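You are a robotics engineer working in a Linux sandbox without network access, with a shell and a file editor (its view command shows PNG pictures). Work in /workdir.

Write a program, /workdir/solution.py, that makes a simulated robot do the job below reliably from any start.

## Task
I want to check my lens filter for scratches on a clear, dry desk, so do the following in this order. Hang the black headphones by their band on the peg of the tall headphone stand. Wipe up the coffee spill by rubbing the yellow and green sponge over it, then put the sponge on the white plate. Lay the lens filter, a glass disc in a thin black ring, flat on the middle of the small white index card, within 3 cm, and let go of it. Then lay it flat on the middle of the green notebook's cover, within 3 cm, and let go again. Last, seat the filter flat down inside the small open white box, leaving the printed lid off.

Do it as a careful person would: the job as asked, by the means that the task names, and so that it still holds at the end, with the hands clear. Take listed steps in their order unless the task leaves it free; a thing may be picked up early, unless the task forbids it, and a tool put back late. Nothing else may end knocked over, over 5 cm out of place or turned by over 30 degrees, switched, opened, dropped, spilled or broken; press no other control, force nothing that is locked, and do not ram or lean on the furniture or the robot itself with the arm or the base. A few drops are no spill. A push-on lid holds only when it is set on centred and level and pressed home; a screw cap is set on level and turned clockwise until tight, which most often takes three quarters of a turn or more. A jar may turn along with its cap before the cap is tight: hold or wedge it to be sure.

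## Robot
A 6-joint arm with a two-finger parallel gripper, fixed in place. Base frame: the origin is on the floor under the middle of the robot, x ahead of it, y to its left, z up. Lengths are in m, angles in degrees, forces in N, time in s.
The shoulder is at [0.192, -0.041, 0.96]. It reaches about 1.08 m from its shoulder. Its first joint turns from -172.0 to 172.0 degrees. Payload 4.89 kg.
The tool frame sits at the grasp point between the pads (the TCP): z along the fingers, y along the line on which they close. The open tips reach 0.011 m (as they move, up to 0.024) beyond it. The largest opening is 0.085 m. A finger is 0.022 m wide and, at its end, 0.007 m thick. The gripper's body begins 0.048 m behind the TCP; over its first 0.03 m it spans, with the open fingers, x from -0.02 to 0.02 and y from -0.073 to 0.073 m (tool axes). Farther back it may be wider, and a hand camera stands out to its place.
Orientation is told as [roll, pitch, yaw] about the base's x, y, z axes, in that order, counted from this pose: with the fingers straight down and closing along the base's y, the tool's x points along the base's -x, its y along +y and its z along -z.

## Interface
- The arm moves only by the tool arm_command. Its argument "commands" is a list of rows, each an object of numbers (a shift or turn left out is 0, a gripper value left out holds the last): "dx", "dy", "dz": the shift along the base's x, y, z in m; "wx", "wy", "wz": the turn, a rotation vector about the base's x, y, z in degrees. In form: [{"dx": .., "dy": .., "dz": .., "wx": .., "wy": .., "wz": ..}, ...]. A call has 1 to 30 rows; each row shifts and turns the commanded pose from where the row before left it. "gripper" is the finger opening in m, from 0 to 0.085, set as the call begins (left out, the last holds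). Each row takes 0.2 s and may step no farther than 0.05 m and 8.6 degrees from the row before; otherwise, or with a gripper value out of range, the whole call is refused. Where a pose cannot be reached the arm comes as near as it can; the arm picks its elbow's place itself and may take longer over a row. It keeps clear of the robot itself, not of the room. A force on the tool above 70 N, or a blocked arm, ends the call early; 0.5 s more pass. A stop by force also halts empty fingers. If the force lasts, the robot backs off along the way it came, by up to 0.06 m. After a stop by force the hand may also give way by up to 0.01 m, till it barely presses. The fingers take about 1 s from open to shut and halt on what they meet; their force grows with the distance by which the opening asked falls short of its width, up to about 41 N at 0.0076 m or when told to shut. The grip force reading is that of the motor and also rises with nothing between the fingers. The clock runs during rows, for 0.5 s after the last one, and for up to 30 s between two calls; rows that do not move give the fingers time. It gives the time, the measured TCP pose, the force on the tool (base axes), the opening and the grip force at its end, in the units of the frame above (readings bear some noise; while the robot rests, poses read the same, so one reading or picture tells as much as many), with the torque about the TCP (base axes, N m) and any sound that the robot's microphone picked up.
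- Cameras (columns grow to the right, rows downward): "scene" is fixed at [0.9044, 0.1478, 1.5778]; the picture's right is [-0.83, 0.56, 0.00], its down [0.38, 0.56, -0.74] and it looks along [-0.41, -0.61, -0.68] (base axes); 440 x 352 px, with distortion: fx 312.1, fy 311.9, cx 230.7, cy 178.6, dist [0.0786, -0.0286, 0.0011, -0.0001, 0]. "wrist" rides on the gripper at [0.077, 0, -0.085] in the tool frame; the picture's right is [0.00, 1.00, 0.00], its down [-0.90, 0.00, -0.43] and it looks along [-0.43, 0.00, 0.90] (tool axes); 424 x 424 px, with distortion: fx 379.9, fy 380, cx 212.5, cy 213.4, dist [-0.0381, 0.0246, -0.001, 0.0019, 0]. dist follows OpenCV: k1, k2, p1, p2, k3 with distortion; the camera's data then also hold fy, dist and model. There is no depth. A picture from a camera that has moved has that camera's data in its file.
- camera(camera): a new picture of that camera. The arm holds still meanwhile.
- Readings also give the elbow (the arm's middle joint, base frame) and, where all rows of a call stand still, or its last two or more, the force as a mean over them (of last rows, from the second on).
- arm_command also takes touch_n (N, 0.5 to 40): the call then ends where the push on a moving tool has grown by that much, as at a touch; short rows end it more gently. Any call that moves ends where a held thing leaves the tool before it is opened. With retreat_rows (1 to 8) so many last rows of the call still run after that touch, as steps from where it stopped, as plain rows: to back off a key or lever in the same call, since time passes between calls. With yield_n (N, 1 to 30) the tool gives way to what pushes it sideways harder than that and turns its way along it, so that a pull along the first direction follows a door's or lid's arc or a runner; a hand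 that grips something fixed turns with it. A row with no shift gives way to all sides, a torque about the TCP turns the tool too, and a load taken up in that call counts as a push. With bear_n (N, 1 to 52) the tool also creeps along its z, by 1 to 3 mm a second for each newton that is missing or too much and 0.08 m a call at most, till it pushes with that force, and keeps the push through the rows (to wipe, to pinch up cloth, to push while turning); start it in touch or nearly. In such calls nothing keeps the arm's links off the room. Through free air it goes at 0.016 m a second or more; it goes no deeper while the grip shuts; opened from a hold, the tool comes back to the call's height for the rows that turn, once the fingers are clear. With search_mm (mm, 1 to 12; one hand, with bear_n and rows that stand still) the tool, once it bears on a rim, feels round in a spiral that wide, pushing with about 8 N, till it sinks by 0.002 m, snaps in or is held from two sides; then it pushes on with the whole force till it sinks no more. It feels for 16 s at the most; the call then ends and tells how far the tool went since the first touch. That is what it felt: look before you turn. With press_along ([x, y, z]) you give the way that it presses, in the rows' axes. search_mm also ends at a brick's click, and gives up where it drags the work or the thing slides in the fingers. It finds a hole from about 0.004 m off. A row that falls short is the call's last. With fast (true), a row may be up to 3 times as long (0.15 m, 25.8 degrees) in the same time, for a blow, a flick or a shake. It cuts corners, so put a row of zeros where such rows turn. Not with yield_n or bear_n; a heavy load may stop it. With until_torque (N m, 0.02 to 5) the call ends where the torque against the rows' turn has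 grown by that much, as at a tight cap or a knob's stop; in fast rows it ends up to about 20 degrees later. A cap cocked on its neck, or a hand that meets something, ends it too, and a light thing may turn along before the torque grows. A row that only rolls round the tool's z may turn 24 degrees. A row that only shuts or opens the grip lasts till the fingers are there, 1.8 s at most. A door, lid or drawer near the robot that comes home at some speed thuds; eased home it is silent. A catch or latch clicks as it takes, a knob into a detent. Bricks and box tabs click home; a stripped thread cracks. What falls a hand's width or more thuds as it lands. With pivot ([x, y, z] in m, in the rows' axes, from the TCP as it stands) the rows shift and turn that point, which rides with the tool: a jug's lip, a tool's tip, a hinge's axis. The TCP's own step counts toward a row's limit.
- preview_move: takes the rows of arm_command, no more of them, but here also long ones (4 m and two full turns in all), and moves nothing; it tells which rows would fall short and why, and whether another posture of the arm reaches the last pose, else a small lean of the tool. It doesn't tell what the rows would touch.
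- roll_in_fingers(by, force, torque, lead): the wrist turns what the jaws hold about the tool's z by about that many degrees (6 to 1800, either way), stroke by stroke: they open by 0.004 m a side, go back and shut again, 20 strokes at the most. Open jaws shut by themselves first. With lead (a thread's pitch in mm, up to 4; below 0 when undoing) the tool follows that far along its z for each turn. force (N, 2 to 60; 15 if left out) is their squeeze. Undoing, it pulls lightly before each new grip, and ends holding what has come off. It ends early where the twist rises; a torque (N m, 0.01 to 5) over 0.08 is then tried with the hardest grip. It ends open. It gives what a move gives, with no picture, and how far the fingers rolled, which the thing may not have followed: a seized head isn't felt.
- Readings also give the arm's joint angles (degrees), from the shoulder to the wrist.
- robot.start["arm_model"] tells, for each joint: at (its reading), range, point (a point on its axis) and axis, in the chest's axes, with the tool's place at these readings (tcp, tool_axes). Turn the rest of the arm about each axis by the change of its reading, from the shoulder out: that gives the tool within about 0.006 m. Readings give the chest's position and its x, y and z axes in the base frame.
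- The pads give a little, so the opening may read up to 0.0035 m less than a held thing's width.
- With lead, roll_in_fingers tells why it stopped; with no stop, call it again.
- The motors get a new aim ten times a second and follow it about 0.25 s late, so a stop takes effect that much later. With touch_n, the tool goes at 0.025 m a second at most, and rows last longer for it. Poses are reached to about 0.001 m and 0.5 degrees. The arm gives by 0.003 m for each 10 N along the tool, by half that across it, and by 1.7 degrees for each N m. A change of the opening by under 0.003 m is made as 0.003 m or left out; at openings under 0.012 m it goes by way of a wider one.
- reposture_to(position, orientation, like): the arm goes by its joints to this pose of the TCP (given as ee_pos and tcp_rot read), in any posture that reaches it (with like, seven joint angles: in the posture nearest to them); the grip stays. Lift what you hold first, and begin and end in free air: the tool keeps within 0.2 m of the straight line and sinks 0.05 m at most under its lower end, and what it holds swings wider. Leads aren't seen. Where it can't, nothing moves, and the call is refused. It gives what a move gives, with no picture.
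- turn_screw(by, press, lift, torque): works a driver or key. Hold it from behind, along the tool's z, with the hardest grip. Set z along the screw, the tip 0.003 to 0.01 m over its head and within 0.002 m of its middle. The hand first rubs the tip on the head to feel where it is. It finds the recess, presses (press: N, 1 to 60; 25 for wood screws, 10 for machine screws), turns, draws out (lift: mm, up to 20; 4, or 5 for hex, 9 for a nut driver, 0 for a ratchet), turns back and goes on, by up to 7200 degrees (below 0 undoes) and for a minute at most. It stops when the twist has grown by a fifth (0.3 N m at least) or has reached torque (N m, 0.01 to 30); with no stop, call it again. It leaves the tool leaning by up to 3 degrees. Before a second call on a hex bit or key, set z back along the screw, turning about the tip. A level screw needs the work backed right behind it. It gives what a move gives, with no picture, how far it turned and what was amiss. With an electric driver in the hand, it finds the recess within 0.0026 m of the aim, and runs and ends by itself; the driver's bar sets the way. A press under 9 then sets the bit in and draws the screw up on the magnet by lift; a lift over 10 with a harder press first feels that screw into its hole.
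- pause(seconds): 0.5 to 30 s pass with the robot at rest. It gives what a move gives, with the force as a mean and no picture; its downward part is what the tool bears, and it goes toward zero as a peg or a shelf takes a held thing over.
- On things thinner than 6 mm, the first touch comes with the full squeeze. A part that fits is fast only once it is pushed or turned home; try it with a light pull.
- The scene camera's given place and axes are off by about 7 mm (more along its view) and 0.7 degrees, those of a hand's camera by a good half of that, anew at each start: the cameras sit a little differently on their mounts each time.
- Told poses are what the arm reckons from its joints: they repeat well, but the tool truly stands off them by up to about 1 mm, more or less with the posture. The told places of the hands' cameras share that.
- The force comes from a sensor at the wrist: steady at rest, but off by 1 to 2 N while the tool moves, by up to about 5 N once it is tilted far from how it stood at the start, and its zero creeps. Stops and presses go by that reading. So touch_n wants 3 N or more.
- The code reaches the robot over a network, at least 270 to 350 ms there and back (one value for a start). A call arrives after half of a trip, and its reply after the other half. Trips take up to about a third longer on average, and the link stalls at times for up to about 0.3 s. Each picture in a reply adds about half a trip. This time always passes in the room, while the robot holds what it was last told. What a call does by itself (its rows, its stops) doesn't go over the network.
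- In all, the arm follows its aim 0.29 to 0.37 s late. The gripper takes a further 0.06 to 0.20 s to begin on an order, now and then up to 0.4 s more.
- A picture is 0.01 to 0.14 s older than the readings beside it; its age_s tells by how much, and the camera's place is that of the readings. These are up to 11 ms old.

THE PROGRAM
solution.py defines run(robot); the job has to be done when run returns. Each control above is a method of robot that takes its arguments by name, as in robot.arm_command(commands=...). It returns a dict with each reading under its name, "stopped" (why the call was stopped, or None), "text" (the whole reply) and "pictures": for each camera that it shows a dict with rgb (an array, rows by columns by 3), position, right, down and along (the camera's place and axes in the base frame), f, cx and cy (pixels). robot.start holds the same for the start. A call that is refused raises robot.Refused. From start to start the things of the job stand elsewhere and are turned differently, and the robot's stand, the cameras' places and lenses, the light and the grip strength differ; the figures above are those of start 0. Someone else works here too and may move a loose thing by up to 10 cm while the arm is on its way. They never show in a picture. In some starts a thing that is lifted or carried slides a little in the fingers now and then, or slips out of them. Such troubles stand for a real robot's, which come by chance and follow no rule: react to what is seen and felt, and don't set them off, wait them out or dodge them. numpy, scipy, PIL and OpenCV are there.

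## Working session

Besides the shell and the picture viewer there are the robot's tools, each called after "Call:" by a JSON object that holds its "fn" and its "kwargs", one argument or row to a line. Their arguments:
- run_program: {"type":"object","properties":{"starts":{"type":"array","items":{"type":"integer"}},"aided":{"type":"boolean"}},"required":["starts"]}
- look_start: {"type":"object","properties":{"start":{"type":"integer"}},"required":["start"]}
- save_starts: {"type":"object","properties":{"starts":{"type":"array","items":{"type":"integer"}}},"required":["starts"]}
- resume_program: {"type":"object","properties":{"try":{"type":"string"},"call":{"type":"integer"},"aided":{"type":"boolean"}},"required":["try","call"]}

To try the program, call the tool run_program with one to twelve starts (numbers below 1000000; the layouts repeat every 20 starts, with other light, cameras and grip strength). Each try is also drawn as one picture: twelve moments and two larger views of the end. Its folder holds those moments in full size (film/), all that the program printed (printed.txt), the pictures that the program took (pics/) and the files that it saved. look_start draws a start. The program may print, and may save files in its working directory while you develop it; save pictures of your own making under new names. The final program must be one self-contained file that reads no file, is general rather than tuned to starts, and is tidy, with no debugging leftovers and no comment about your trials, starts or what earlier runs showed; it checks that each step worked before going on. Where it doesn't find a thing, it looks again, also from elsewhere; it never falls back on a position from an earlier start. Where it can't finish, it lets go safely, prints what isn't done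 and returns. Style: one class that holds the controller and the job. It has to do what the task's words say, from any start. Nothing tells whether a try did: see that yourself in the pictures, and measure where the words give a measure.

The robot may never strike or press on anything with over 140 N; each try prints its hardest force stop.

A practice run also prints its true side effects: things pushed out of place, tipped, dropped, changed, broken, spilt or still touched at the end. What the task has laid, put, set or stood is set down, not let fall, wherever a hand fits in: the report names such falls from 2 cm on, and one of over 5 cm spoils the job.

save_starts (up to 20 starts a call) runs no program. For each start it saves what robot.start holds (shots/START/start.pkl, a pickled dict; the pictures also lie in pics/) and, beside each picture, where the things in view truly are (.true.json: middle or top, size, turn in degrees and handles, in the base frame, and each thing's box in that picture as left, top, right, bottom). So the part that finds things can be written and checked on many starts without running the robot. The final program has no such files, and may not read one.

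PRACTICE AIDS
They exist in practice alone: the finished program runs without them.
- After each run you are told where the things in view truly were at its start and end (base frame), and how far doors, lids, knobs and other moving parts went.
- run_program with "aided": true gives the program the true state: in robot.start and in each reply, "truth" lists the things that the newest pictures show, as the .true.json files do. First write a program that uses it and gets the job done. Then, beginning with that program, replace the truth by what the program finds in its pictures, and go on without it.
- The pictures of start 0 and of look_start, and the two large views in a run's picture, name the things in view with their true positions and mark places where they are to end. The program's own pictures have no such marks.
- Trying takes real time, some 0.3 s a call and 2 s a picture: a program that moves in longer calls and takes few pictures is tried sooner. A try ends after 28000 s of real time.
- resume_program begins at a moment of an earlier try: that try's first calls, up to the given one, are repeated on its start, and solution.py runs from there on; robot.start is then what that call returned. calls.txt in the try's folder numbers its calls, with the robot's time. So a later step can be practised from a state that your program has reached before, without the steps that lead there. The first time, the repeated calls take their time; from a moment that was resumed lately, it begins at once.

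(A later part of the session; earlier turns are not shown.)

```bash
cd /workdir && cat src/40_find.py
```

```text
    # ------------------------------------------------------------------ finding things

    @staticmethod
    def shaded(view, shade):
        if shade not in view.maps:
            logs = np.log(cv2.GaussianBlur(np.float32(view.rgb), (0, 0), 0.7) + 12)
            view.maps[shade] = logs @ np.float32(SHADES[shade])
        return view.maps[shade]

    def sample(self, view, shade, pixels):
        """A shade's values at an array of pixels, and whether the picture shows them."""
        pixels = np.float32(pixels)
        shown = cv2.remap(np.uint8(self.unhidden(view)), pixels, None, cv2.INTER_NEAREST) > 0
        return cv2.remap(self.shaded(view, shade), pixels, None, cv2.INTER_LINEAR, borderMode=cv2.BORDER_REPLICATE), shown

    @staticmethod
    def lattice(centre, radius, cell):
        """A square of level places about a centre, in rows along x."""
        steps = np.arange(-round(radius / cell), round(radius / cell) + 1) * cell
        x, y = np.meshgrid(steps, steps)
        return np.stack([x, y, 0 * x], axis=-1) + centre

    def desk_map(self, views, shade, places):
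        """The mean of a shade over the views at a lattice of places, and where any view shows it."""
        total, weight = np.zeros((2, *places.shape[:2]), np.float32)
        for view in views:
            values, shown = self.sample(view, shade, self.project(view, places))
            sight = places - view.place
            sharpness = shown * np.abs(sight[..., 2]) ** 2 / dot(sight, sight) ** 3
            total += sharpness * values
            weight += sharpness
        return total / np.maximum(weight, 1e-6), weight > 0

    def bare_desk_map(self, views, shade, places):
        """A desk map that leaves out what the known things cover or hide."""
        parts = [placed(pose, part) for name, pose in self.things.items() if name != self.held for part in SHAPES[name].body]
        masked = []
        for view in views:
            covered = self.silhouette(view, [part for part in parts if ((part - view.place) @ view.axes[2]).min() > 0.02])
            masked.append(changed(view, maps={"unhidden": self.unhidden(view) & (cv2.dilate(covered, disc(7)) == 0)}))
        return self.desk_map(masked, shade, places)

    def likely_poses(self, shape, views, centre, radius, count, cell=0.004):
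        """The poses within a radius at which the shape's footprint stands out most from the desk."""
        size = np.linalg.norm(shape.skin[:, :2], axis=1).max() + 0.025
        places = self.lattice(centre + UP * shape.height, radius + size, cell)
        values, shown = self.desk_map(views, shape.shade, places)
        layers, half = np.float32(np.dstack([values * shown, shown])), int(size / cell)
        yaws, scores = np.arange(0.0, max(shape.turns, 1), 12.0), []
        for yaw in yaws:
            inside = np.zeros((2 * half + 1,) * 2, np.uint8)
            for part in [part for part in shape.parts if part[:, 2].max() < 0.1]:
                corners = (part @ turn(UP * yaw).T)[:, :2] / cell + half
                cv2.fillConvexPoly(inside, cv2.convexHull(np.int32(np.round(corners))), 1)
            around = (cv2.distanceTransform(1 - inside, cv2.DIST_L2, 3) < 0.02 / cell) & (inside == 0)
            sums = [cv2.filter2D(layers, -1, np.float32(k / k.sum()), borderType=cv2.BORDER_CONSTANT)
                    for k in (inside, around)]
            inner, outer = [s[..., 0] / np.maximum(s[..., 1], 0.01) for s in sums]
            scores.append((inner - outer) * np.clip(2.5 * np.minimum(sums[0][..., 1], sums[1][..., 1]) - 1, 0, 1))
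        scores = np.array(scores) * (np.linalg.norm(level(places - centre), axis=-1) <= radius)
        poses = []
        for _ in range(count):
            k, row, column = np.unravel_index(scores.argmax(), scores.shape)
            if scores[k, row, column] < 0.2 * shape.contrast:
                break
            poses.append((places[row, column] - UP * shape.height, turn(UP * yaws[k])))
            alike = np.abs((yaws - yaws[k] + 180) % 360 - 180) < (45 if shape.turns == 360 else 181)
            scores[alike[:, None, None] & (np.linalg.norm(places - places[row, column], axis=-1) < 0.04)] = 0
        return poses

    def outline(self, view, parts):
        """Points on the outline of convex parts in a view, with their outward normals in the picture."""
        parts = [part for part in parts if ((part - view.place) @ view.axes[2]).min() > 0.015]
        points, normals = [np.zeros((0, 3))], [np.zeros((0, 2))]
        for part in parts:
            pixels = self.project(view, part)
            ring = cv2.convexHull(np.float32(pixels), returnPoints=False)[:, 0]
            ring = np.r_[ring, ring[0]]
            edges = np.diff(pixels[ring], axis=0)
            lengths = np.r_[0, np.cumsum(np.linalg.norm(edges, axis=1))]
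            marks = np.arange(1.0, lengths[-1], max(3.0, lengths[-1] / 150))
            points.append(np.stack([np.interp(marks, lengths, c) for c in part[ring].T], axis=-1))
            normals.append(unit(edges[np.searchsorted(lengths, marks) - 1][:, ::-1] * [1, -1]))
        points, normals = np.vstack(points), np.vstack(normals)
        if len(parts) > 1 and len(points):
            beside = np.float32(self.project(view, points) + 2.5 * normals)[None]
            free = cv2.remap(self.silhouette(view, parts), beside, None, cv2.INTER_NEAREST)[0] == 0
            points, normals = points[free], normals[free]
        return points, normals

    def edge_offsets(self, view, shape, points, normals, reach):
        """For outline points: how many pixels out the picture's edge lies, its strength, and if it shows."""
        scale = view.matrix[0, 0] / np.linalg.norm(points - view.place, axis=1)
        step = np.maximum(reach * scale / 6, 0.75)
        marks = np.arange(-8, 9)
        pixels = self.project(view, points)[:, None] + (step[:, None] * marks)[..., None] * normals[:, None]
        values, shown = self.sample(view, shape.shade, pixels)
        drop = (values[:, :-4] + values[:, 1:-3] - values[:, 3:-1] - values[:, 4:]) / 2
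        best = np.clip((np.minimum(drop, 2 * shape.contrast + 0.2 * drop) * np.exp(-(marks[2:-2] / 6) ** 2)).argmax(axis=1), 1, 11)
        before, peak, after = [drop[np.arange(len(drop)), best + i] for i in (-1, 0, 1)]
        between = np.clip((after - before) / np.maximum(2 * (2 * peak - before - after), 1e-3), -1, 1)
        return (best - 6 + between) * step, np.clip(peak / shape.contrast, 0, 1), shown[:, 4:-4].all(axis=1), scale

    def fit(self, shape, views, pose, freedom=ON_DESK, reaches=(0.012, 0.008, 0.005, 0.003, 0.003), stiffness=0.0):
        """Moves a shape till its outline lies on the pictures' edges.

        The rows of freedom are the small shifts and turns, in the shape's own frame, that it may make;
        stiffness holds it to the pose that it begins with.
        Gives the pose, the share of the outline that the pictures bear out, and how much of it they show.
        """
        def moved(x):
            motion = x @ freedom
            return compose(pose, (motion[:3], turn(motion[3:])))

        support, seen, gone = 0.0, 0.0, np.zeros(len(freedom))
        for reach in reaches:
            slopes, offsets, weights, borne, seen = [], [], [], [], 0.0
            for view in views:
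                points, normals = self.outline(view, [placed(pose, part) for part in shape.parts])
                if not len(points):
                    continue
                offset, strength, shown, scale = self.edge_offsets(view, shape, points, normals, reach)
                seen = max(seen, shown.mean())
                own, pixels = within(pose, points[shown]), self.project(view, points[shown])
                slopes.append(np.stack([dot(self.project(view, placed(moved(x), own)) - pixels, normals[shown])
                                        for x in np.eye(len(freedom))], axis=-1))
                offsets.append(offset[shown])
                closeness = 1 / (1 + (offset / np.maximum(0.4 * reach * scale, 1.0)) ** 2)
                weights.append((strength ** 2 * closeness)[shown])
                borne.append((strength * (np.abs(offset) < np.maximum(0.0025 * scale, 1.6)))[shown])
            if sum(map(len, offsets)) < 15:
                return Record(pose=pose, support=0.0, seen=0.0)
            slopes, offsets, weights = np.vstack(slopes), np.concatenate(offsets), np.concatenate(weights)
            support = np.concatenate(borne).mean()
            weighted = slopes.T * weights
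            change = np.linalg.solve(weighted @ slopes + (0.3 + stiffness) * np.eye(len(freedom)),
                                     weighted @ offsets - stiffness * gone)
            pose, gone = moved(change), gone + change
        return Record(pose=pose, support=support, seen=seen)

    def views_showing(self, views, point):
        return [view for view in views if self.sample(view, "black", self.project(view, point)[None, None])[1][0, 0]]

    def surface_under(self, place):
        """The name of the uppermost thing at a place that others may lie on, or None for the bare desk."""
        names = [name for name, (x, y, _) in SURFACES.items()
                 if name in self.things and np.all(np.abs(within(self.things[name], place)[:2]) < (x, y))]
        return max(names, key=lambda name: SURFACES[name][2], default=None)

    def at_rest(self, name, pose):
        """A thing's pose when it lies level on whatever is under that place."""
        base = self.surface_under(pose[0]) if name in ("filter", "sponge") else None
        return level(pose[0]) + UP * (self.desk + (SURFACES[base][2] if base else 0.0)), turn(UP * bearing(pose[1][:, 0]))

    def shape_at(self, name, place):
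        """What a thing looks like when it lies at that place."""
        if name == "filter":
            shade, contrast = RING_LOOKS[self.surface_under(place)]
            return changed(SHAPES[name], shade=shade, contrast=contrast)
        return SHAPES[name]

    @staticmethod
    def merit(name, fit):
        """Over 1 where the pictures bear a fit out."""
        return fit.support * min(fit.seen / 0.5, 1.0) / SHAPES[name].least

    def search(self, name, views, centre, radius, count=5):
        """The best fit of a thing that lies within a radius of a place, or None."""
        fits = []
        for place, axes in self.likely_poses(SHAPES[name], views, level(centre) + UP * self.desk, radius, count):
            place, axes = self.at_rest(name, (place, axes))
            shape, showing = self.shape_at(name, place), self.views_showing(views, place)
            if name == "stand":
                facing = [turn(UP * (bearing(place - self.shoulder) + a)) for a in range(-80, 81, 20)]
                place = self.fit(changed(shape, parts=shape.parts[:1]), showing, (place, axes)).pose[0]
                axes = max((self.fit(shape, showing, (place, a), reaches=(0.01, 0.004)) for a in facing),
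                           key=lambda fit: fit.support).pose[1]
            fits.append(self.fit(shape, showing, (place, axes)))
            if self.merit(name, fits[-1]) > 1 and fits[-1].support > 0.92:
                break
        best = max(fits, key=lambda fit: self.merit(name, fit), default=None)
        return best if best and self.merit(name, best) > 1 else None

    def notice(self, name, views, radius=0.14):
        """Brings a thing's pose up to date. Gives how far it has moved, or None if the views don't show it."""
        before = self.things[name]
        shape = self.shape_at(name, before[0])
        fit = self.fit(shape, views, before)
        if self.merit(name, fit) < 1.15:
            fits = [fit, self.search(name, views, before[0], radius)]
            fit = max(filter(None, fits), key=lambda f: self.merit(name, f))
        if self.merit(name, fit) <= 1:
            return None
        self.things[name] = fit.pose
        swing = np.linalg.norm(turn_of(fit.pose[1] @ before[1].T)) % max(shape.turns, 1)
        return np.linalg.norm(fit.pose[0] - before[0]) + 0.001 * min(swing, max(shape.turns, 1) - swing)

    def still_there(self, name, view, least=0.55):
        """Whether a close view, as far as it shows a thing's place, finds it there; refines its pose if so."""
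        fit = self.fit(self.shape_at(name, self.things[name][0]), [view], self.things[name], stiffness=0.5)
        if fit.seen > 0.1 and fit.support < least:
            return False
        self.things[name] = fit.pose
        return True

    def search_desk(self, names, views):
        """Looks for things anywhere within the arm's reach; gives the names of those not found."""
        fits = {name: self.search(name, views, self.shoulder, 1.1, 5 if name == "stand" else 50) for name in names}
        self.things.update({name: fit.pose for name, fit in fits.items() if fit})
        return [name for name in names if not fits[name]]

    def find(self, name, distance=0.3):
        """Looks for a thing where it was last, then from farther off, then everywhere; gives the views."""
        views = []
        for far in (distance, 0.42, 0.5):
            views += filter(None, [self.look_at(self.things[name][0], far, views,
                                                above_centre=16.0 if self.held else 5.0)])
            if views and self.notice(name, views[-2:], 0.14 if far == distance else 0.3) is not None:
                return views[-2:]
        views = self.survey()
        if self.search_desk([name], views):
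            raise RuntimeError(f"the {name} can no longer be seen")
        return views

    def take_stock(self):
        """Finds the desk, the things of the job and what stands in the way."""
        views, missing = [], list(SHAPES)
        for shift in (0.0, 13.0, -13.0):
            views += self.survey(shift)
            self.calibrate(views)
            missing = self.search_desk(missing, views)
            if not missing:
                break
        else:
            raise RuntimeError("not found: " + ", ".join(missing))
        ends = [self.things[name][0] + 0.2 * UP for name in ("stand", "headphones")]
        targets = [ends[0] + f * (ends[1] - ends[0]) for f in (0.15, 0.85)]
        sides = [bearing(targets[0] - self.shoulder) + offset for offset in (4, -28)]
        for side, target in [(0, 0), (0, 1), (1, 1), (1, 0)]:
            views += filter(None, [self.look_out(sides[side], targets[target])])
        self.calibrate(views)
        stand = self.search("stand", views[-4:], self.things["stand"][0], 0.14, 2)
        if stand:
            self.things["stand"] = stand.pose
        self.map_clutter()
        return views
```

```bash
cd /workdir && cat src/50_hand.py src/60_head.py
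```

```text
    # ------------------------------------------------------------------ picking up and setting down

    @staticmethod
    def leaning(forward, lean):
        """Tool axes with the camera on the forward side, the hand leaning that way by so many degrees."""
        a = np.radians(lean)[..., None]
        return axes_from(-UP * np.cos(a) - forward * np.sin(a), forward)

    def line_up(self, name, plan):
        """Hovers over a grasp of the thing, planning anew till a look finds it where it was."""
        for _ in range(6):
            grasp = plan()
            if grasp is None:
                return None
            hover = backed(compose(self.things[name], grasp.own), grasp.hover)
            moved = self.notice(name, [self.photograph()]) if self.travel(hover, gripper=OPEN) else None
            if moved is None:
                self.find(name)
            elif moved < 0.01:
                return grasp
        raise RuntimeError(f"the hand could not be lined up with the {name}")

    def close_on(self, name, squeeze, widths):
        """Shuts the fingers if the thing lies between them; tells whether they hold the expected width."""
        if not self.still_there(name, self.photograph(), 0.55 if name == "filter" else 0.42):
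            return False
        self.grip(squeeze)
        if widths[0] < self.gap < widths[1] and self.reply["gripper_force"] > 3:
            self.held, self.hold, self.held_gap = name, compose(inverse(self.pose), self.things[name]), self.gap
        return self.held == name

    def take(self, name, grasp, opening, squeeze, widths, lift):
        """Grips the thing that the hand hovers over and lifts it; tells whether it came along."""
        goal = compose(self.things[name], grasp.own)
        self.grip(opening)
        if self.follow([backed(goal, 0.07)]) and self.follow([goal], 0.01, touch_n=7):
            if self.close_on(name, squeeze, widths):
                self.shift(lift * UP, 0.01)
        if not self.held:
            self.grip(opening)
            self.follow([backed(goal, grasp.hover)], 0.015)
        return self.held == name

    def load_is_lost(self):
        """Tells whether the load has just left the fingers; it is then taken to lie under them."""
        if not self.held or (self.reply["gripper_force"] > 2 and self.gap > self.held_gap / 2):
            return False
        self.things[self.held] = self.at_rest(self.held, compose(self.pose, self.hold))
        self.held = None
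        return True

    def lower(self, most, touch=3.0):
        """Sinks till something bears the hand or its load; tells whether that happened."""
        self.shift(-most * UP, 0.004, touch_n=touch)
        return "force" in (self.reply["stopped"] or "")

    def let_go(self, opening):
        if self.held:
            self.things[self.held] = compose(self.pose, self.hold)
        self.held = None
        self.grip(opening)

    def put_back(self):
        """Sets the load, if there is one, down where it was picked up."""
        if self.held and self.travel(raised(compose(self.things[self.held], inverse(self.hold)), 0.05)):
            self.lower(0.07, 4.0)
            self.lay_down(self.gap + 0.025)

    def lay_down(self, opening):
        """Lets go of a load that rests on a level surface, and draws the hand back."""
        name = self.held
        self.let_go(opening)
        if name:
            self.things[name] = self.at_rest(name, self.things[name])
        self.shift(-0.1 * self.axes[:, 2], 0.012)

    def check_hold(self, view):
        """Measures how the load sits between the fingers; gives the share of its outline that is borne out."""
        bare = changed(view, load=[], maps={})
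        centre, axes = inverse(self.hold)
        shifts = [[*way, 0, 0, 0] for way in (axes * [0.001, 0.0003, 0.001]).T]
        turns = [[*np.cross(centre, np.radians(way)), *way] for way in (axes * [0.2, 1.0, 0.4]).T]
        fit = self.fit(SHAPES[self.held], [bare], compose(self.pose, self.hold), np.array(shifts + turns), stiffness=3.0)
        if fit.support > 0.3:
            self.hold = compose(inverse(self.pose), fit.pose)
        return fit.support

    # ------------------------------------------------------------------ headphones

    def hang_poses(self, grasps, tilt, swing):
        """The tool's poses with the headphones on the peg, just over it and in front of it, and on leaving."""
        upright = np.array([[0.0, 0.0, -1.0], [0.0, 1.0, 0.0], [1.0, 0.0, 0.0]])
        crown = np.array([-0.004, 0.0, PEG_HEIGHT + PEG_RADIUS]), turn(UP * swing) @ turn([0, tilt, 0]) @ upright
        on = compose(compose(compose(self.things["stand"], crown), inverse(CROWN)), grasps)
        over = raised(on, 0.028)
        return Record(on=on, over=over, front=(over[0] - 0.09 * self.things["stand"][1][:, 0], over[1]),
                      leaving=[backed(on, 0.045), raised(backed(on, 0.115), 0.035)])

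    def best_hangs(self, grasps):
        """For each grasp the cost of its best way of hanging, with that way's tilt and swing."""
        ways, costs = np.transpose(grid([2, 7, 12, 17], [0, -10, 10])), []
        for tilt, swing in ways:
            poses = self.hang_poses(grasps, tilt, swing)
            by_stand, elsewhere = [np.min([self.clearance(*pose, gap=BAND_OPENING, skip=skip)
                                           for pose in (poses.on, poses.over, poses.front, *poses.leaving)], axis=0)
                                   for skip in (["headphones"], ["headphones", "stand"])]
            cost = (tilt ** 2 + swing ** 2) / 300 + 60 * np.maximum(0.015 - by_stand, 0) + 40 * np.maximum(0.04 - elsewhere, 0)
            costs.append(np.where((by_stand > 0.004) & (elsewhere > 0.018), cost, np.inf))
        return np.min(costs, axis=0), ways[np.argmin(costs, axis=0)]

    def band_grasps(self):
        """Grasps of the padded band, in the lying headphones' frame, from which they can be hung."""
        angle, lean = grid([-46, -38, 40, 48, 56], np.arange(-24, 41, 8))
        middle, along = band_point(angle)
        axes = self.leaning(unit(level(along)) * -np.sign(angle)[:, None], lean)
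        places = middle - axes[..., 2] * np.maximum(0.006, 0.036 - middle[:, 2])[:, None]
        balls = self.hand_balls(BAND_OPENING)
        centres = places[:, None] + balls[:, :3] @ axes.transpose(0, 2, 1)
        past_cups = np.min(distances(centres, CUP_SKIN, 0.1) - balls[:, 3], axis=1)
        costs, ways = self.best_hangs((places, axes))
        costs += (lean / 40) ** 2 + 50 * np.maximum(0.03 - past_cups, 0)
        usable = np.isfinite(costs) & (past_cups > 0.008)
        return Record(own=(places[usable], axes[usable]), costs=costs[usable], ways=ways[usable])

    def room_to_take(self, lying, grasps, opening, lift):
        """The room for each of the grasps (columns) with the headphones lying in each of the poses (rows)."""
        poses = compose((lying[0][:, None], lying[1][:, None]), grasps)
        room = [self.clearance(*pose, gap=gap, skip=["headphones"])
                for pose, gap in ((poses, opening), (backed(poses, 0.1), OPEN), (raised(poses, lift), opening))]
        return np.min(room, axis=0).reshape(poses[0].shape[:2])

    def band_costs(self, grasps, lying):
        """What each grasp (columns) costs when the headphones lie in each of the poses (rows)."""
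        room = self.room_to_take(lying, grasps.own, BAND_OPENING, 0.06)
        joints = self.posture(*compose((lying[0][:, None], lying[1][:, None]), grasps.own)).joints
        hanging = self.posture(*self.hang_poses(grasps.own, 6, 0).on).joints
        costs = (grasps.costs + 50 * np.maximum(0.03 - room, 0) + np.maximum(30 - joints[..., 2], 0) / 30
                 + ((hanging[:, 5] - joints[..., 5]) / 200) ** 2)
        return np.where(room > 0.008, costs, np.inf)

    def way_to_peg(self, start, front, load):
        """Waypoints that raise the headphones upright at once and bring them to the peg from above.

        That lifts their lead over the things on the desk instead of dragging it through them.
        """
        rise, share, draw_in, facing = grid([1.0, 0.5, 0.0], [0.0, 0.15, 0.3, 0.5], np.arange(0, 0.25, 0.04), [0, 1])
        for i in np.argsort(draw_in + 0.3 * share - 0.3 * rise):
            top = front[0] + CARRY_RISE * rise[i] * (UP - 0.3 * self.things["stand"][1][:, 0]), front[1]
            place = level(start[0] + share[i] * (top[0] - start[0])) + UP * top[0][2]
            swing = facing[i] * (bearing(place - self.shoulder) - bearing(top[0] - self.shoulder))
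            via = place - draw_in[i] * unit(level(place - self.shoulder)), turn(UP * swing) @ top[1]
            if self.clearance(*via, 0.015, load, ["headphones"])[0] > 0.02:
                leeway, room = self.leeway([start, via, top, front], 0.015, load, ["headphones"])
                if leeway > -0.01 and room.min() > 0:
                    return [via, top]
        return None

    def plan_band_grasp(self):
        grasps, lying = self.band_grasps(), self.things["headphones"]
        costs = self.band_costs(grasps, zip_poses([lying]))[0]
        for i in [i for i in np.argsort(costs) if np.isfinite(costs[i])][:6]:
            own = picked(grasps.own, i)
            if self.way_to_peg(raised(compose(lying, own), 0.06), self.hang_poses(own, *grasps.ways[i]).front,
                               self.load_balls("headphones", inverse(own))):
                return Record(own=own, hover=0.1, hang=grasps.ways[i])
        return None

    def plan_moving(self):
        """A grasp of an ear cup, and a free place close by where the band lies well for the hand."""
        lying = self.things["headphones"]
        cup, side, lean = grid([0, 1], [-1, 1], np.arange(-30, 31, 10))
        cups = CUPS[cup.astype(int)]
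        axes = self.leaning(heading(cups[:, 3]) * side[:, None], lean)
        own = cups[:, :3] - 0.018 * axes[..., 2], axes
        x, y, angle = grid(np.arange(-0.15, 0.16, 0.025), np.arange(-0.15, 0.16, 0.025), np.arange(-160, 161, 20))
        goals = lying[0] + np.c_[x, y, 0 * x], turn(angle[:, None] * UP) @ lying[1]
        footprint = thinned(level(SHAPES["headphones"].skin), 0.015)
        spots = level(goals[0][:, None] + footprint @ goals[1].transpose(0, 2, 1))
        free = distances(spots, level(self.obstacle_points(["headphones"])), 0.03).min(axis=1)
        effort = 50 * (0.03 - free) + 4 * np.hypot(x, y) + np.abs(angle) / 200
        usable = (free > 0.008) & (inside_by(self.desk_outline, spots).min(axis=1) > 0.03)
        goals, effort = picked(goals, usable), effort[usable]
        room = np.minimum(*[self.room_to_take(pose, own, CUP_OPENING, 0.035) for pose in (zip_poses([lying]), goals)])
        costs = effort + self.band_costs(self.band_grasps(), goals).min(axis=1, initial=np.inf)
        costs = np.where(room > 0.015, costs[:, None] + (lean / 30) ** 2 + 50 * np.maximum(0.04 - room, 0), np.inf)
        for best in np.argsort(costs, axis=None)[:min(200, np.isfinite(costs).sum())]:
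            goal, grasp = [picked(poses, i) for poses, i in zip((goals, own), np.unravel_index(best, costs.shape))]
            ends = [raised(compose(pose, grasp), 0.035) for pose in (lying, goal)]
            last_joint = self.posture(*zip_poses(ends)).joints[:, 5]
            load = self.load_balls("headphones", inverse(grasp))
            if (abs(last_joint[1] - last_joint[0]) < 185
                    and self.clearance(*self.through(ends, 0.015, 5.0), 0.045, load, ["headphones"]).min() > 0.004):
                return Record(own=grasp, hover=0.11, goal=goal)
        return None

    def move_headphones(self):
        """Lifts the headphones by a cup and lays them where the hand can get at their band."""
        grasp = self.line_up("headphones", self.plan_moving)
        if grasp is None:
            raise RuntimeError("the headphones lie where the hand cannot take them")
        if self.take("headphones", grasp, CUP_OPENING, 0.0, (0.028, 0.055), 0.035):
            self.follow([raised(compose(grasp.goal, grasp.own), 0.035)], 0.015, 4.0)
            if self.held:
                self.lower(0.045, 6.0)
            self.lay_down(CUP_OPENING)
        self.find("headphones")

    def face_peg(self, hang):
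        """Carries the headphones to the front of the peg; tells whether it is seen where it was."""
        front = self.hang_poses(inverse(self.hold), *hang).front
        way = self.way_to_peg(self.pose, front, self.load_balls())
        if not (way and self.follow(way, 0.025, 5.0) and self.follow([front], 0.01, touch_n=6)):
            return False
        view = self.photograph()
        self.check_hold(view)
        lip = self.fit(LIP, [self.mask_load(view)], self.things["stand"], ON_DESK[:2] * [[0.3], [1.0]], stiffness=1.0)
        if lip.support > LIP.least:
            self.things["stand"] = lip.pose
        return lip.support > LIP.least

    def put_on_peg(self, hang):
        """Passes the held band over the peg, lowers it till the peg bears it, and lets go."""
        for _ in range(3):
            poses = self.hang_poses(inverse(self.hold), *hang)
            if self.follow([poses.front], 0.01, 3.0) and self.follow([poses.over], 0.01, touch_n=5):
                if self.lower(0.045) and self.held and abs(self.place[2] - poses.on[0][2]) < 0.016:
                    self.let_go(BAND_OPENING)
                    self.follow(poses.leaving, 0.015)
                    return True
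                self.follow([poses.over], 0.01)
            self.follow([poses.front], 0.01)
            if not self.held:
                break
            self.check_hold(self.photograph())
        return False

    def hang_on_peg(self):
        """Whether a look at the stand shows the headphones hanging there."""
        stand = self.things["stand"]
        crown = placed(stand, [0.0, 0.0, PEG_HEIGHT + PEG_RADIUS])
        view = self.photograph()
        centre, axes = inverse(self.things["headphones"])[0] + crown @ self.things["headphones"][1], np.eye(3)
        shifts = [[*way, 0, 0, 0] for way in 0.001 * axes]
        turns = [[*np.cross(centre, np.radians(way)), *way] for way in axes]
        fit = self.fit(SHAPES["headphones"], [view], self.things["headphones"], np.array(shifts + turns),
                       (0.02, 0.012, 0.012, 0.008, 0.005, 0.003), stiffness=1.0)
        self.things["headphones"] = fit.pose
        return fit.support > 0.3 and np.linalg.norm(placed(fit.pose, CROWN[0]) - crown) < 0.035

    def hang_headphones(self):
        for _ in range(5):
            grasp = self.line_up("headphones", self.plan_band_grasp)
            if grasp is None:
                self.move_headphones()
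                continue
            if self.take("headphones", grasp, BAND_OPENING, 0.0, (0.008, 0.024), 0.06):
                self.check_hold(self.photograph())
                if self.face_peg(grasp.hang) and self.put_on_peg(grasp.hang) and self.hang_on_peg():
                    return
                self.put_back()
                self.find("stand", 0.4)
            self.find("headphones")
        raise RuntimeError("the headphones would not go onto the peg")
```

```bash
cd /workdir && cat src/70_wipe.py
```

```text
    # ------------------------------------------------------------------ sponge

    def find_spill(self, views):
        """The places that the coffee covers: the brownest broad patch on the desk."""
        places = self.lattice(level(self.shoulder) + UP * self.desk, 1.05, 0.004)
        brown, shown = self.bare_desk_map(views, "brown", places)
        inside = inside_by(self.desk_outline, places)
        excess = (brown - np.median(brown[shown & (inside > 0)])) * shown
        broad = cv2.blur(excess, (17, 17)) * (inside > 0)
        peak = np.unravel_index(broad.argmax(), broad.shape)
        if broad[peak] < 0.3:
            return None
        wet = cv2.morphologyEx(np.uint8(cv2.blur(excess, (3, 3)) > 0.5 * broad[peak]), cv2.MORPH_OPEN, disc(5))
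        return places[largest_patch(wet * (np.linalg.norm(places - places[peak], axis=-1) < 0.14))]

    def coffee_left(self, spill):
        """The places in and about the spill that still look wet."""
        places = self.lattice(spill.mean(axis=0), 0.16, 0.002)
        near = distances(places, spill, 0.02) < 0.012
        views, unseen = [], near
        while len(views) < 4 and unseen.sum() > 0.04 * near.sum():
            view = self.look_at(places[unseen].mean(axis=0), 0.4, views, slant=12.0, above_centre=20.0)
            if view is None:
                break
            views.append(view)
            brown, shown = self.bare_desk_map(views, "brown", places)
            unseen = near & ~shown
        if unseen.sum() > 0.3 * near.sum():
            raise RuntimeError("the wiped place cannot be seen")
        excess = cv2.blur((brown - np.median(brown[shown])) * shown, (3, 3))
        return places[cv2.morphologyEx(np.uint8(near & (excess > 0.28)), cv2.MORPH_OPEN, disc(3)) > 0]

    def pose_on_plate(self, grasp):
        """The best tool pose for setting the sponge on the plate with this grasp, and its cost."""
        yaw, side, off = grid(np.arange(0, 360, 15), np.arange(0, 360, 60), [0.0, 0.012])
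        middle = self.things["plate"][0] + UP * SURFACES["plate"][2]
        poses = compose((middle + heading(side) * off[:, None], turn(yaw[:, None] * UP)), grasp)
        room = np.min([self.clearance(*pose, gap=SPONGE_OPENING, skip=["plate", "sponge"])
                       for pose in (poses, raised(poses, 0.05), backed(poses, 0.1))], axis=0)
        costs = 40 * off + 60 * np.maximum(0.045 - room, 0) + np.abs(self.posture(*poses).joints[:, 5]) / 600
        costs[room < 0.018] = np.inf
        return picked(poses, costs.argmin()), costs.min()

    def plan_sponge_grasp(self):
        """A grasp across the sponge's width, leaning along its length if the plate cannot be reached else."""
        side, lean = grid([0, 180], np.arange(-30, 31, 10))
        own = UP * (0.024 + 0.00016 * np.abs(lean))[:, None], self.leaning(heading(side), lean)
        poses = compose(self.things["sponge"], own)
        room = np.min([self.clearance(*pose, gap=SPONGE_OPENING, skip=["sponge"])
                       for pose in (poses, backed(poses, 0.12))], axis=0)
        costs = ((lean / 25) ** 2 + 50 * np.maximum(0.02 - room, 0) + np.abs(self.posture(*poses).joints[:, 5]) / 400
                 + [self.pose_on_plate(picked(own, i))[1] for i in range(len(lean))])
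        costs[room < 0.001] = np.inf
        return Record(own=picked(own, costs.argmin()), hover=0.12) if np.isfinite(costs.min()) else None

    def take_sponge(self):
        for _ in range(5):
            if self.held:
                return
            grasp = self.line_up("sponge", self.plan_sponge_grasp)
            if grasp is None:
                raise RuntimeError("the sponge lies where the hand cannot take it")
            self.take("sponge", grasp, SPONGE_OPENING, 0.04, (0.0403, 0.05), 0.04)
        if not self.held:
            raise RuntimeError("the sponge would not stay in the hand")

    def room_for_sponge(self, wet, margin, cell=0.002):
        """The sponge's best turn for the wet places, where its middle may then go, and what it leaves out."""
        places = self.lattice(wet.mean(axis=0), 0.24, cell)
        free = distances(places + 0.015 * UP, np.vstack([self.clutter, self.shoulder]), 0.03) - 0.01
        for name, pose in self.things.items():
            if name != "sponge":
                free = np.minimum(free, -inside_by(placed(pose, SHAPES[name].skin), places))
        spots = tuple(np.int32(np.round((wet - places[0, 0]) / cell))[:, [1, 0]].T)
        ways = []

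        def left_out(region, footprint):
            swept = cv2.dilate(np.uint8(region), cv2.morphologyEx(footprint, cv2.MORPH_OPEN, disc(13)))
            return wet[(swept[spots] == 0) & (free[spots] > 0.002)]

        for yaw in np.arange(0.0, 360.0, 6.0):
            square = self.lattice(0 * UP, 0.056, cell) @ turn(UP * yaw)
            footprint = np.uint8(np.all(np.abs(square[..., :2]) < SPONGE_SIZE / 2, axis=-1))
            allowed = cv2.dilate(np.uint8(free < margin), footprint) == 0
            nearest = places[allowed][cKDTree(places[allowed]).query(thinned(wet, 0.012))[1]]
            poses = compose((nearest, np.tile(turn(UP * yaw), (len(nearest), 1, 1))), inverse(self.hold))
            room = self.clearance(*poses, skip=["notebook", "plate", "card"]).min()
            if room > 0.008:
                cost = (60 * len(left_out(allowed, footprint)) / len(wet) + 30 * max(0.03 - room, 0)
                        + abs(self.roll_to(poses).mean()) / 500)
                ways.append(Record(cost=cost, axes=turn(UP * yaw), footprint=footprint, allowed=allowed, nearest=nearest))
        if not ways:
            raise RuntimeError("the sponge cannot be brought to the spill")
        return changed(min(ways, key=lambda way: way.cost), places=places, cell=cell, left_out=left_out)

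    def plan_loops(self, wet):
        """Tool poses along loops over the wet places, well clear of other things; and the places left out."""
        room = self.room_for_sponge(wet, 0.009)
        region = np.uint8(room.allowed & (inside_by(grown(room.nearest, 0.008), room.places) > 0))
        broad = cv2.morphologyEx(region, cv2.MORPH_OPEN, disc(11))
        largest = np.uint8(largest_patch(broad if broad.any() else region))
        depth = cv2.distanceTransform(largest, cv2.DIST_L2, 5) * room.cell
        way = []
        for inset in np.arange(0.0, depth.max(), 0.022):
            contours = cv2.findContours(np.uint8(depth > inset), cv2.RETR_EXTERNAL, cv2.CHAIN_APPROX_NONE)[0]
            loop = room.places[tuple(cv2.approxPolyDP(max(contours, key=len), 1.0, True)[:, 0, ::-1].T)]
            first = np.linalg.norm(loop - (way[-1] if way else self.place), axis=1).argmin()
            way += [*loop[first:], *loop[:first + 1]]
        poses = [compose((place, room.axes), inverse(self.hold)) for place in way[::-1] + way[1:]]
        return poses, room.left_out(largest, room.footprint)

    def plan_strokes(self, wet):
        """Tool poses for strokes from the middle of the spill out to the wet places and back.

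        They may come close to other things, since they go toward them and cannot drag them along.
        """
        room = self.room_for_sponge(wet, 0.002)
        depth = cv2.distanceTransform(np.uint8(room.allowed), cv2.DIST_L2, 5) * room.cell
        fitness = np.minimum(depth, 0.03) - 0.3 * np.linalg.norm(room.places - self.spill.mean(axis=0), axis=-1)
        way = [room.places[room.allowed][fitness[room.allowed].argmax()]]
        for end in thinned(room.nearest, 0.024):
            cells = np.int32(np.round((np.linspace(way[0], end, 12)[:-1] - room.places[0, 0]) / room.cell))
            if room.allowed[cells[:, 1], cells[:, 0]].all():
                way += [end, end, end + 0.02 * unit(way[0] - end), end, end, way[0]]
        return [compose((place, room.axes), inverse(self.hold)) for place in way]

    def rub(self, poses):
        """Presses the sponge on the desk and moves it through the poses; tells whether it kept its seat."""
        seated = (self.travel(raised(poses[0], 0.04)) and self.lower(0.06) and self.held
                  and abs(self.place[2] - poses[0][0][2]) < 0.015)
        if seated:
            pressing = dict(bear_n=6.0, press_along=[0.0, 0.0, -1.0])
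            self.command(np.zeros((3, 6)), **pressing)
            self.follow([(level(place) + UP * self.place[2], axes) for place, axes in poses], 0.012, **pressing)
        self.shift(0.04 * UP, 0.01)
        return seated and self.held

    def wipe_spill(self):
        """Rubs over the spill and a margin round it, then over what was left out or still looks wet."""
        wet, looped = thinned(grown(self.spill, 0.006), 0.004), False
        for attempt in range(8):
            if not self.held:
                self.take_sponge()
                for name in ("plate", "notebook"):
                    self.find(name, 0.4)
            if not self.held:
                continue
            poses, missed = (self.plan_strokes(wet), []) if looped else self.plan_loops(wet)
            if not self.rub(poses):
                self.put_back()
                continue
            looped, wet = True, missed
            if len(wet) <= 3:
                wet = self.coffee_left(self.spill)
                if len(wet) < (10 if attempt < 4 else 50):
                    return
        raise RuntimeError("some coffee is left")

    def lay_sponge(self):
        """Carries the held sponge to the plate, and lets go when the plate's floor bears it."""
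        pose, cost = self.pose_on_plate(inverse(self.hold))
        if not np.isfinite(cost):
            self.put_back()
            return False
        if not (self.travel(raised(pose, 0.05)) and self.still_there("plate", self.photograph())):
            return False
        if self.lower(0.07) and self.held:
            self.lay_down(SPONGE_OPENING)
            return True
        self.shift(0.05 * UP)
        return False

    def put_sponge_on_plate(self):
        for _ in range(6):
            self.find("plate", 0.36)
            self.take_sponge()
            if self.lay_sponge():
                if self.notice("sponge", self.find("plate", 0.36), 0.06) is None:
                    self.find("sponge")
                if np.linalg.norm(level(self.things["sponge"][0] - self.things["plate"][0])) < 0.03:
                    return
        raise RuntimeError("the sponge would not stay on the plate")
```

```bash
cd /workdir && cat src/80_filter.py src/90_job.py; cat dev.py ed.py
```

```text
    # ------------------------------------------------------------------ lens filter

    def middle_of(self, name):
        return self.things[name][0] + UP * SURFACES[name][2]

    def lead_near(self, views, centre):
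        """The places about a centre where the pictures show a long, dark cable."""
        places = self.lattice(centre + 0.002 * UP, 0.11, 0.001)
        dark, shown = self.desk_map(views[-1:], "dark", places)
        ridge = cv2.morphologyEx(np.where(shown, dark, dark.max()), cv2.MORPH_TOPHAT, disc(11))
        shown &= np.linalg.norm(level(places - self.things["filter"][0]), axis=-1) > 0.036
        strokes = cv2.morphologyEx(np.uint8(shown & (ridge > 0.5)), cv2.MORPH_OPEN, disc(3))
        _, labels, sizes, _ = cv2.connectedComponentsWithStats(strokes)
        return places[(labels > 0) & (np.hypot(sizes[:, 2], sizes[:, 3]) > 60)[labels]]

    def lead_moves(self, name, lead, aside):
        """Ways to pinch the lead, so far along it from a thing's middle, and to lay it beside that thing."""
        middle = self.middle_of(name)
        spot = lead[np.linalg.norm(lead - middle, axis=1).argmin()]
        for step in (aside, 0.0):
            near = lead[np.linalg.norm(lead - spot, axis=1) < 0.022]
            along = np.linalg.svd(level(near - near.mean(axis=0)), full_matrices=False)[2][0]
            along *= np.sign(np.cross(UP, along) @ (middle - self.shoulder))
            spot = lead[np.linalg.norm(lead - spot - step * along, axis=1).argmin()]
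        spot, across = level(near.mean(axis=0)) + UP * middle[2], np.cross(UP, along)
        facing, side, far, lean, swing = grid([-1, 1], [1, -1], [0.1, 0.085, 0.07, 0.055], [0, 15, 30, 45], [0, -25, 25])
        axes = self.leaning(along * facing[:, None], 0 * lean)
        pinches = spot - self.tip_length(LEAD_OPENING) * axes[..., 2], axes
        tips = spot + across * (side * far - across @ (spot - middle))[:, None] + UP * (0.011 + lean[:, None] / 1e4)
        axes = turn(UP * swing[:, None]) @ turn(along * lean[:, None]) @ axes
        ends = tips - self.tip_length(0.0) * axes[..., 2], axes
        room = np.min([self.clearance(*pose, gap=LEAD_OPENING, skip=[name, "card", "notebook"])
                       for pose in (pinches, raised(pinches, 0.04), ends, raised(ends, 0.02), backed(ends, 0.06))], axis=0)
        costs = ((side < 0) - 20 * far + (lean / 38) ** 3 + np.abs(swing) / 60 + 16 * abs(aside) + 50 * np.maximum(0.025 - room, 0)
                 + np.abs(self.roll_to(pinches)) / 600)
        return [Record(cost=costs[i], pinch=picked(pinches, i), end=picked(ends, i)) for i in np.flatnonzero(room > 0.005)]

    def move_lead(self, name, lead):
        """Pinches the lead where it crosses a thing's middle, and lays it aside."""
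        moves = [move for aside in (0.0, -0.025, 0.025) for move in self.lead_moves(name, lead, aside)]
        for move in sorted(moves, key=lambda move: move.cost)[:20]:
            if self.travel(raised(move.pinch, 0.04), gripper=LEAD_OPENING):
                if self.shift(-0.028 * UP) and self.lower(0.018):
                    self.shift(0.0018 * UP)
                    self.grip(0.0)
                    self.follow([raised(move.pinch, 0.025), raised(move.end, 0.015), move.end], 0.008, 3.0, touch_n=6)
                    self.grip(0.018)
                self.shift(-0.06 * self.axes[:, 2])
                return

    def free_place_on(self, name):
        """A place for the filter near a thing's middle, and the lead near it, which is moved if in the way."""
        side, off = grid(np.arange(0, 360, 30), [0.0, 0.005, 0.01, 0.015, 0.02])
        for allowed in (0.006, 0.011, 0.011, 0.021):
            lead = self.lead_near(self.find(name, 0.3), self.middle_of(name))
            if name == "box" or not len(lead):
                return 0 * UP, lead
            offsets = heading(side) * off[:, None]
            free = distances(level(self.middle_of(name) + offsets), level(lead), 0.045)
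            usable = (free > 0.036) & (off < allowed)
            if usable.any():
                return offsets[np.where(usable, off - 0.6 * free, np.inf).argmin()], lead
            self.put_back()
            self.move_lead(name, lead)
        raise RuntimeError(f"the headphones' lead lies across the {name}")

    def finger_costs(self, poses, rest, lead):
        """How ill the open fingers fit at these tool poses, round a filter that rests at that place."""
        base = self.surface_under(rest)
        room = np.min([self.clearance(*pose, gap=FILTER_OPENING, skip=["filter", base])
                       for pose in (poses, backed(poses, 0.11))], axis=0)
        closing = poses[1][..., 1]
        tips = np.stack([rest + closing * out + np.cross(closing, UP) * side
                         for out in (-0.043, -0.032, 0.032, 0.043) for side in (-0.011, 0.0, 0.011)], axis=1)
        costs = 60 * np.maximum(0.015 - room, 0) + np.abs(self.roll_to(poses)) / 400
        if len(lead):
            costs += 400 * (0.012 - distances(level(tips), level(lead), 0.012).min(axis=1))
        if base:
            spare = np.min(SURFACES[base][:2] - np.abs(within(self.things[base], tips)[..., :2]), axis=(1, 2))
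            costs += 500 * np.maximum(0.006 - spare, 0)
        if base == "box":
            costs += 100 * (closing @ self.things["box"][1][:, 1]) ** 2
        return np.where(room > 0.001, costs, np.inf)

    def plan_filter_grasp(self, lead):
        """The fingers' tips on either side of the filter, on the surface that it lies on."""
        yaw, lean = grid(np.arange(0, 360, 5), [0, -10, 10, -20, 20])
        axes = self.leaning(heading(yaw), lean)
        tips = UP * 0.011 * np.abs(np.sin(np.radians(lean)))[:, None]
        own = tips - self.tip_length(FILTER_OPENING) * axes[..., 2], axes
        costs = self.finger_costs(compose(self.things["filter"], own), self.things["filter"][0], lead) + np.abs(lean) / 8
        return Record(own=picked(own, costs.argmin()), hover=0.11) if np.isfinite(costs.min()) else None

    def take_filter(self):
        """Feels for the surface beside the filter, grips its ring just above that, and lifts it."""
        views = self.find("filter", 0.28)
        base = self.surface_under(self.things["filter"][0])
        if base and self.notice(base, views) is None:
            self.find(base)
        self.things["filter"] = self.at_rest("filter", self.things["filter"])
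        lead = self.lead_near(views, self.things["filter"][0])
        grasp = self.line_up("filter", lambda: self.plan_filter_grasp(lead))
        if grasp is None:
            raise RuntimeError("the filter lies where the hand cannot take it")
        goal = compose(self.things["filter"], grasp.own)
        self.grip(FILTER_OPENING)
        if self.follow([backed(goal, 0.055)]) and self.follow([raised(goal, 0.012)], 0.01, touch_n=5):
            if self.lower(0.02) and self.place[2] < goal[0][2] + 0.0035:
                self.things["filter"] = raised(self.things["filter"], self.place[2] - goal[0][2])
                self.shift(0.0052 * UP)
                if self.close_on("filter", 0.055, (0.0563, 0.063)):
                    self.shift(0.045 * UP, 0.008)
        if not self.held:
            self.grip(FILTER_OPENING)
            self.follow([backed(goal, grasp.hover)], 0.015)
        return bool(self.held)

    def pose_for_filter(self, place, lead):
        """The best tool pose for laying the held filter at a place, or None."""
        yaw = bearing(self.things["box"][1][:, 0]) + np.arange(0.0, 360.0, 2.0)
        poses = compose((place, turn(yaw[:, None] * UP)), inverse(self.hold))
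        costs = self.finger_costs(poses, place, lead)
        return picked(poses, costs.argmin()) if np.isfinite(costs.min()) else None

    def lay_filter(self, name, offset, lead):
        """Carries the held filter low over the desk, and lets go when the thing bears it."""
        pose = self.pose_for_filter(self.middle_of(name) + offset, lead)
        if not pose or not self.travel(raised(pose, 0.05), skip=["notebook", "card"]):
            return False
        view = self.photograph()
        if not self.still_there(name, view):
            return False
        self.centre_hold(view)
        pose = self.pose_for_filter(self.middle_of(name) + offset, lead)
        if pose and self.follow([raised(pose, 0.045)], 0.01):
            if self.lower(0.055) and self.held and self.place[2] < pose[0][2] + 0.014:
                self.lay_down(0.067 if name == "box" else FILTER_OPENING)
                return True
        self.shift(0.04 * UP, 0.008)
        return False

    def centre_hold(self, view):
        """Corrects the hold for a filter that has slid along the pads."""
        bare = changed(view, load=[], maps={})
        fit = self.fit(SHAPES["filter"], [bare], compose(self.pose, self.hold), ON_DESK[:2], stiffness=1.0)
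        if fit.support > 0.6:
            self.hold = compose(inverse(self.pose), fit.pose)

    def move_filter(self, name):
        for _ in range(7):
            offset, lead = self.free_place_on(name)
            if (self.held or self.take_filter()) and self.lay_filter(name, offset, lead):
                if self.notice("filter", self.find(name, 0.3), 0.06) is None:
                    self.find("filter", 0.28)
                if np.linalg.norm(level(self.things["filter"][0] - self.things[name][0])) < 0.024:
                    return
        raise RuntimeError(f"the filter would not stay at the middle of the {name}")

    # ------------------------------------------------------------------ the job

    def look_around(self):
        self.leave_mast()
        views = self.take_stock()
        self.spill = self.find_spill(views)
        if self.spill is None:
            self.spill = self.find_spill(views + self.survey(8.0))
        if self.spill is None:
            raise RuntimeError("no spill was seen")

    def clear_off(self):
        """Sets down what is held and lifts the hand clear of everything."""
        self.put_back()
        if self.held:
            self.lower(self.place[2] - self.desk)
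            self.lay_down(OPEN)
        any(self.travel(raised(self.pose, rise)) for rise in (0.15, 0.1, 0.05))

    def work(self):
        steps = [("look over the desk", self.look_around),
                 ("hang up the headphones", self.hang_headphones),
                 ("wipe up the spill", self.wipe_spill),
                 ("put the sponge on the plate", self.put_sponge_on_plate),
                 ("lay the filter on the card", lambda: self.move_filter("card")),
                 ("lay the filter on the notebook", lambda: self.move_filter("notebook")),
                 ("seat the filter in the box", lambda: self.move_filter("box"))]
        for done, (_, step) in enumerate(steps):
            try:
                step()
            except Exception as trouble:
                print(f"Not done: {', '.join(name for name, _ in steps[done:])} ({trouble}).")
                self.clear_off()
                return
        print("All steps are done.")


def run(robot):
    DeskJob(robot).work()


# ---- practice-only hooks
import pickle as _pk, resource as _res, traceback as _tb, sys as _sys
_log = open('log.txt', 'w'); _views = open('views.pkl', 'wb'); _n = [0]; _LIMIT = [1e9]
def _say(*a):
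    print(*a, file=_log, flush=True)
def _who():
    return '<'.join(f.name for f in _tb.extract_stack()[-3:-8:-1] if f.name not in ('follow', 'shift', '_w', '<listcomp>', 'look_from'))
_photo, _cmd, _notice, _search = DeskJob.photograph, DeskJob.command, DeskJob.notice, DeskJob.search
def _photograph(self):
    v = _photo(self); v.index = _n[0]; _n[0] += 1
    _pk.dump(dict(view=v, who=_who(), things=dict(self.things), held=self.held, hold=self.hold, desk=self.desk, err=self.mount_error,
                  clutter=self.clutter, desk_outline=self.desk_outline, time=self.reply['time'], truth=_truth[0]), _views); _views.flush()
    _say('PIC', v.index, _who()); return v
def _command(self, rows, **o):
    if self.reply['time'] > _LIMIT[0]: raise RuntimeError('dev time limit')
    ok = _cmd(self, rows, **o); r = self.reply
    _say('%.1f' % r['time'], _who(), len(rows), o or '', 'p', np.round(self.place, 4), 'F', r['contact_force'], 'gap', r['finger_gap'], r['gripper_force'], 'q', np.int32(r['joint angles'])[[0, 1, 3, 4, 5, 6]],
         '' if ok else 'STOP ' + str(r['stopped']), [l for l in r['text'].split('\n') if 'reach' in l or 'sound' in l or 'heard' in l] or '')
    return ok
def _notice2(self, name, *a, **k):
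    m = _notice(self, name, *a, **k); _say('  notice', name, None if m is None else round(float(m), 4), np.round(self.things[name][0], 4), round(float(bearing(self.things[name][1][:, 0])))); return m
def _search2(self, name, *a, **k):
    f = _search(self, name, *a, **k); _say('  search', name, f and (round(float(f.support), 2), round(float(f.seen), 2), np.round(f.pose[0], 3))); return f
DeskJob.photograph, DeskJob.command, DeskJob.notice, DeskJob.search = _photograph, _command, _notice2, _search2
_truth = [None]; _init, _fit, _hold = DeskJob.__init__, DeskJob.fit, DeskJob.check_hold
class _Spy:
    def __init__(s, r): s._r = r
    def __getattr__(s, k): return getattr(s._r, k)
    def camera(s, **k):
        o = s._r.camera(**k); _truth[0] = o.get('truth'); return o
def _init2(self, robot): _init(self, _Spy(robot))
def _fit2(self, *a, **k):
    f = _fit(self, *a, **k); w = _sys._getframe(1).f_code.co_name
    if w not in ('search', '<genexpr>', 'notice'):
        _say('  fit', w + ('' if w != 'still_there' else ' ' * 0),  round(float(f.support), 2), round(float(f.seen), 2), 'shift', np.round(within(a[2], f.pose[0]) * 1000, 1), 'turn', np.round(turn_of(a[2][1].T @ f.pose[1]), 1), _sys._getframe(1).f_locals.get('name', ''), _sys._getframe(2).f_code.co_name)
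    return f
DeskJob.__init__, DeskJob.fit = _init2, _fit2
_cl = DeskJob.coffee_left
def _cl2(self, spill):
    w = _cl(self, spill); _say('  coffee_left', len(w), 'of', len(spill) * 4); return w
DeskJob.coffee_left = _cl2
_pw, _ps = DeskJob.plan_loops, DeskJob.plan_strokes
def _pw2(self, wet):
    r = _pw(self, wet); _say('  plan_wiping', len(wet), 'missed', len(r[1])); return r
def _ps2(self, wet):
    r = _ps(self, wet); _say('  plan_wiping strokes', len(wet), len(r)); return r
DeskJob.plan_loops, DeskJob.plan_strokes = _pw2, _ps2
_co = DeskJob.clear_off
def _co2(self): _say('TRACE', _tb.format_exc()); _co(self)
DeskJob.clear_off = _co2
import glob
def sub(a,b,cnt=1):
    fs=[f for f in sorted(glob.glob('/workdir/src/*.py')) if a in open(f).read()]
    assert len(fs)==1,(len(fs),a[:80])
    s=open(fs[0]).read(); assert cnt is None or s.count(a)==cnt,(s.count(a),a[:80]); open(fs[0],'w').write(s.replace(a,b))
def method(name,new):
    """replace a whole method (with its decorator kept) by new text"""
    import re
    fs=[f for f in sorted(glob.glob('/workdir/src/*.py')) if f'    def {name}(' in open(f).read()]; assert len(fs)==1,(name,fs)
    s=open(fs[0]).read(); i=s.index(f'\n    def {name}(')+1
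    m=re.search(r'\n\n(    def |    @|    # ---|\ndef )',s[i:]); k=i+m.start()+1 if m else len(s)
    open(fs[0],'w').write(s[:i]+new.strip('\n')+'\n'+s[k:] if new.strip() else s[:i]+s[k+1:])
```

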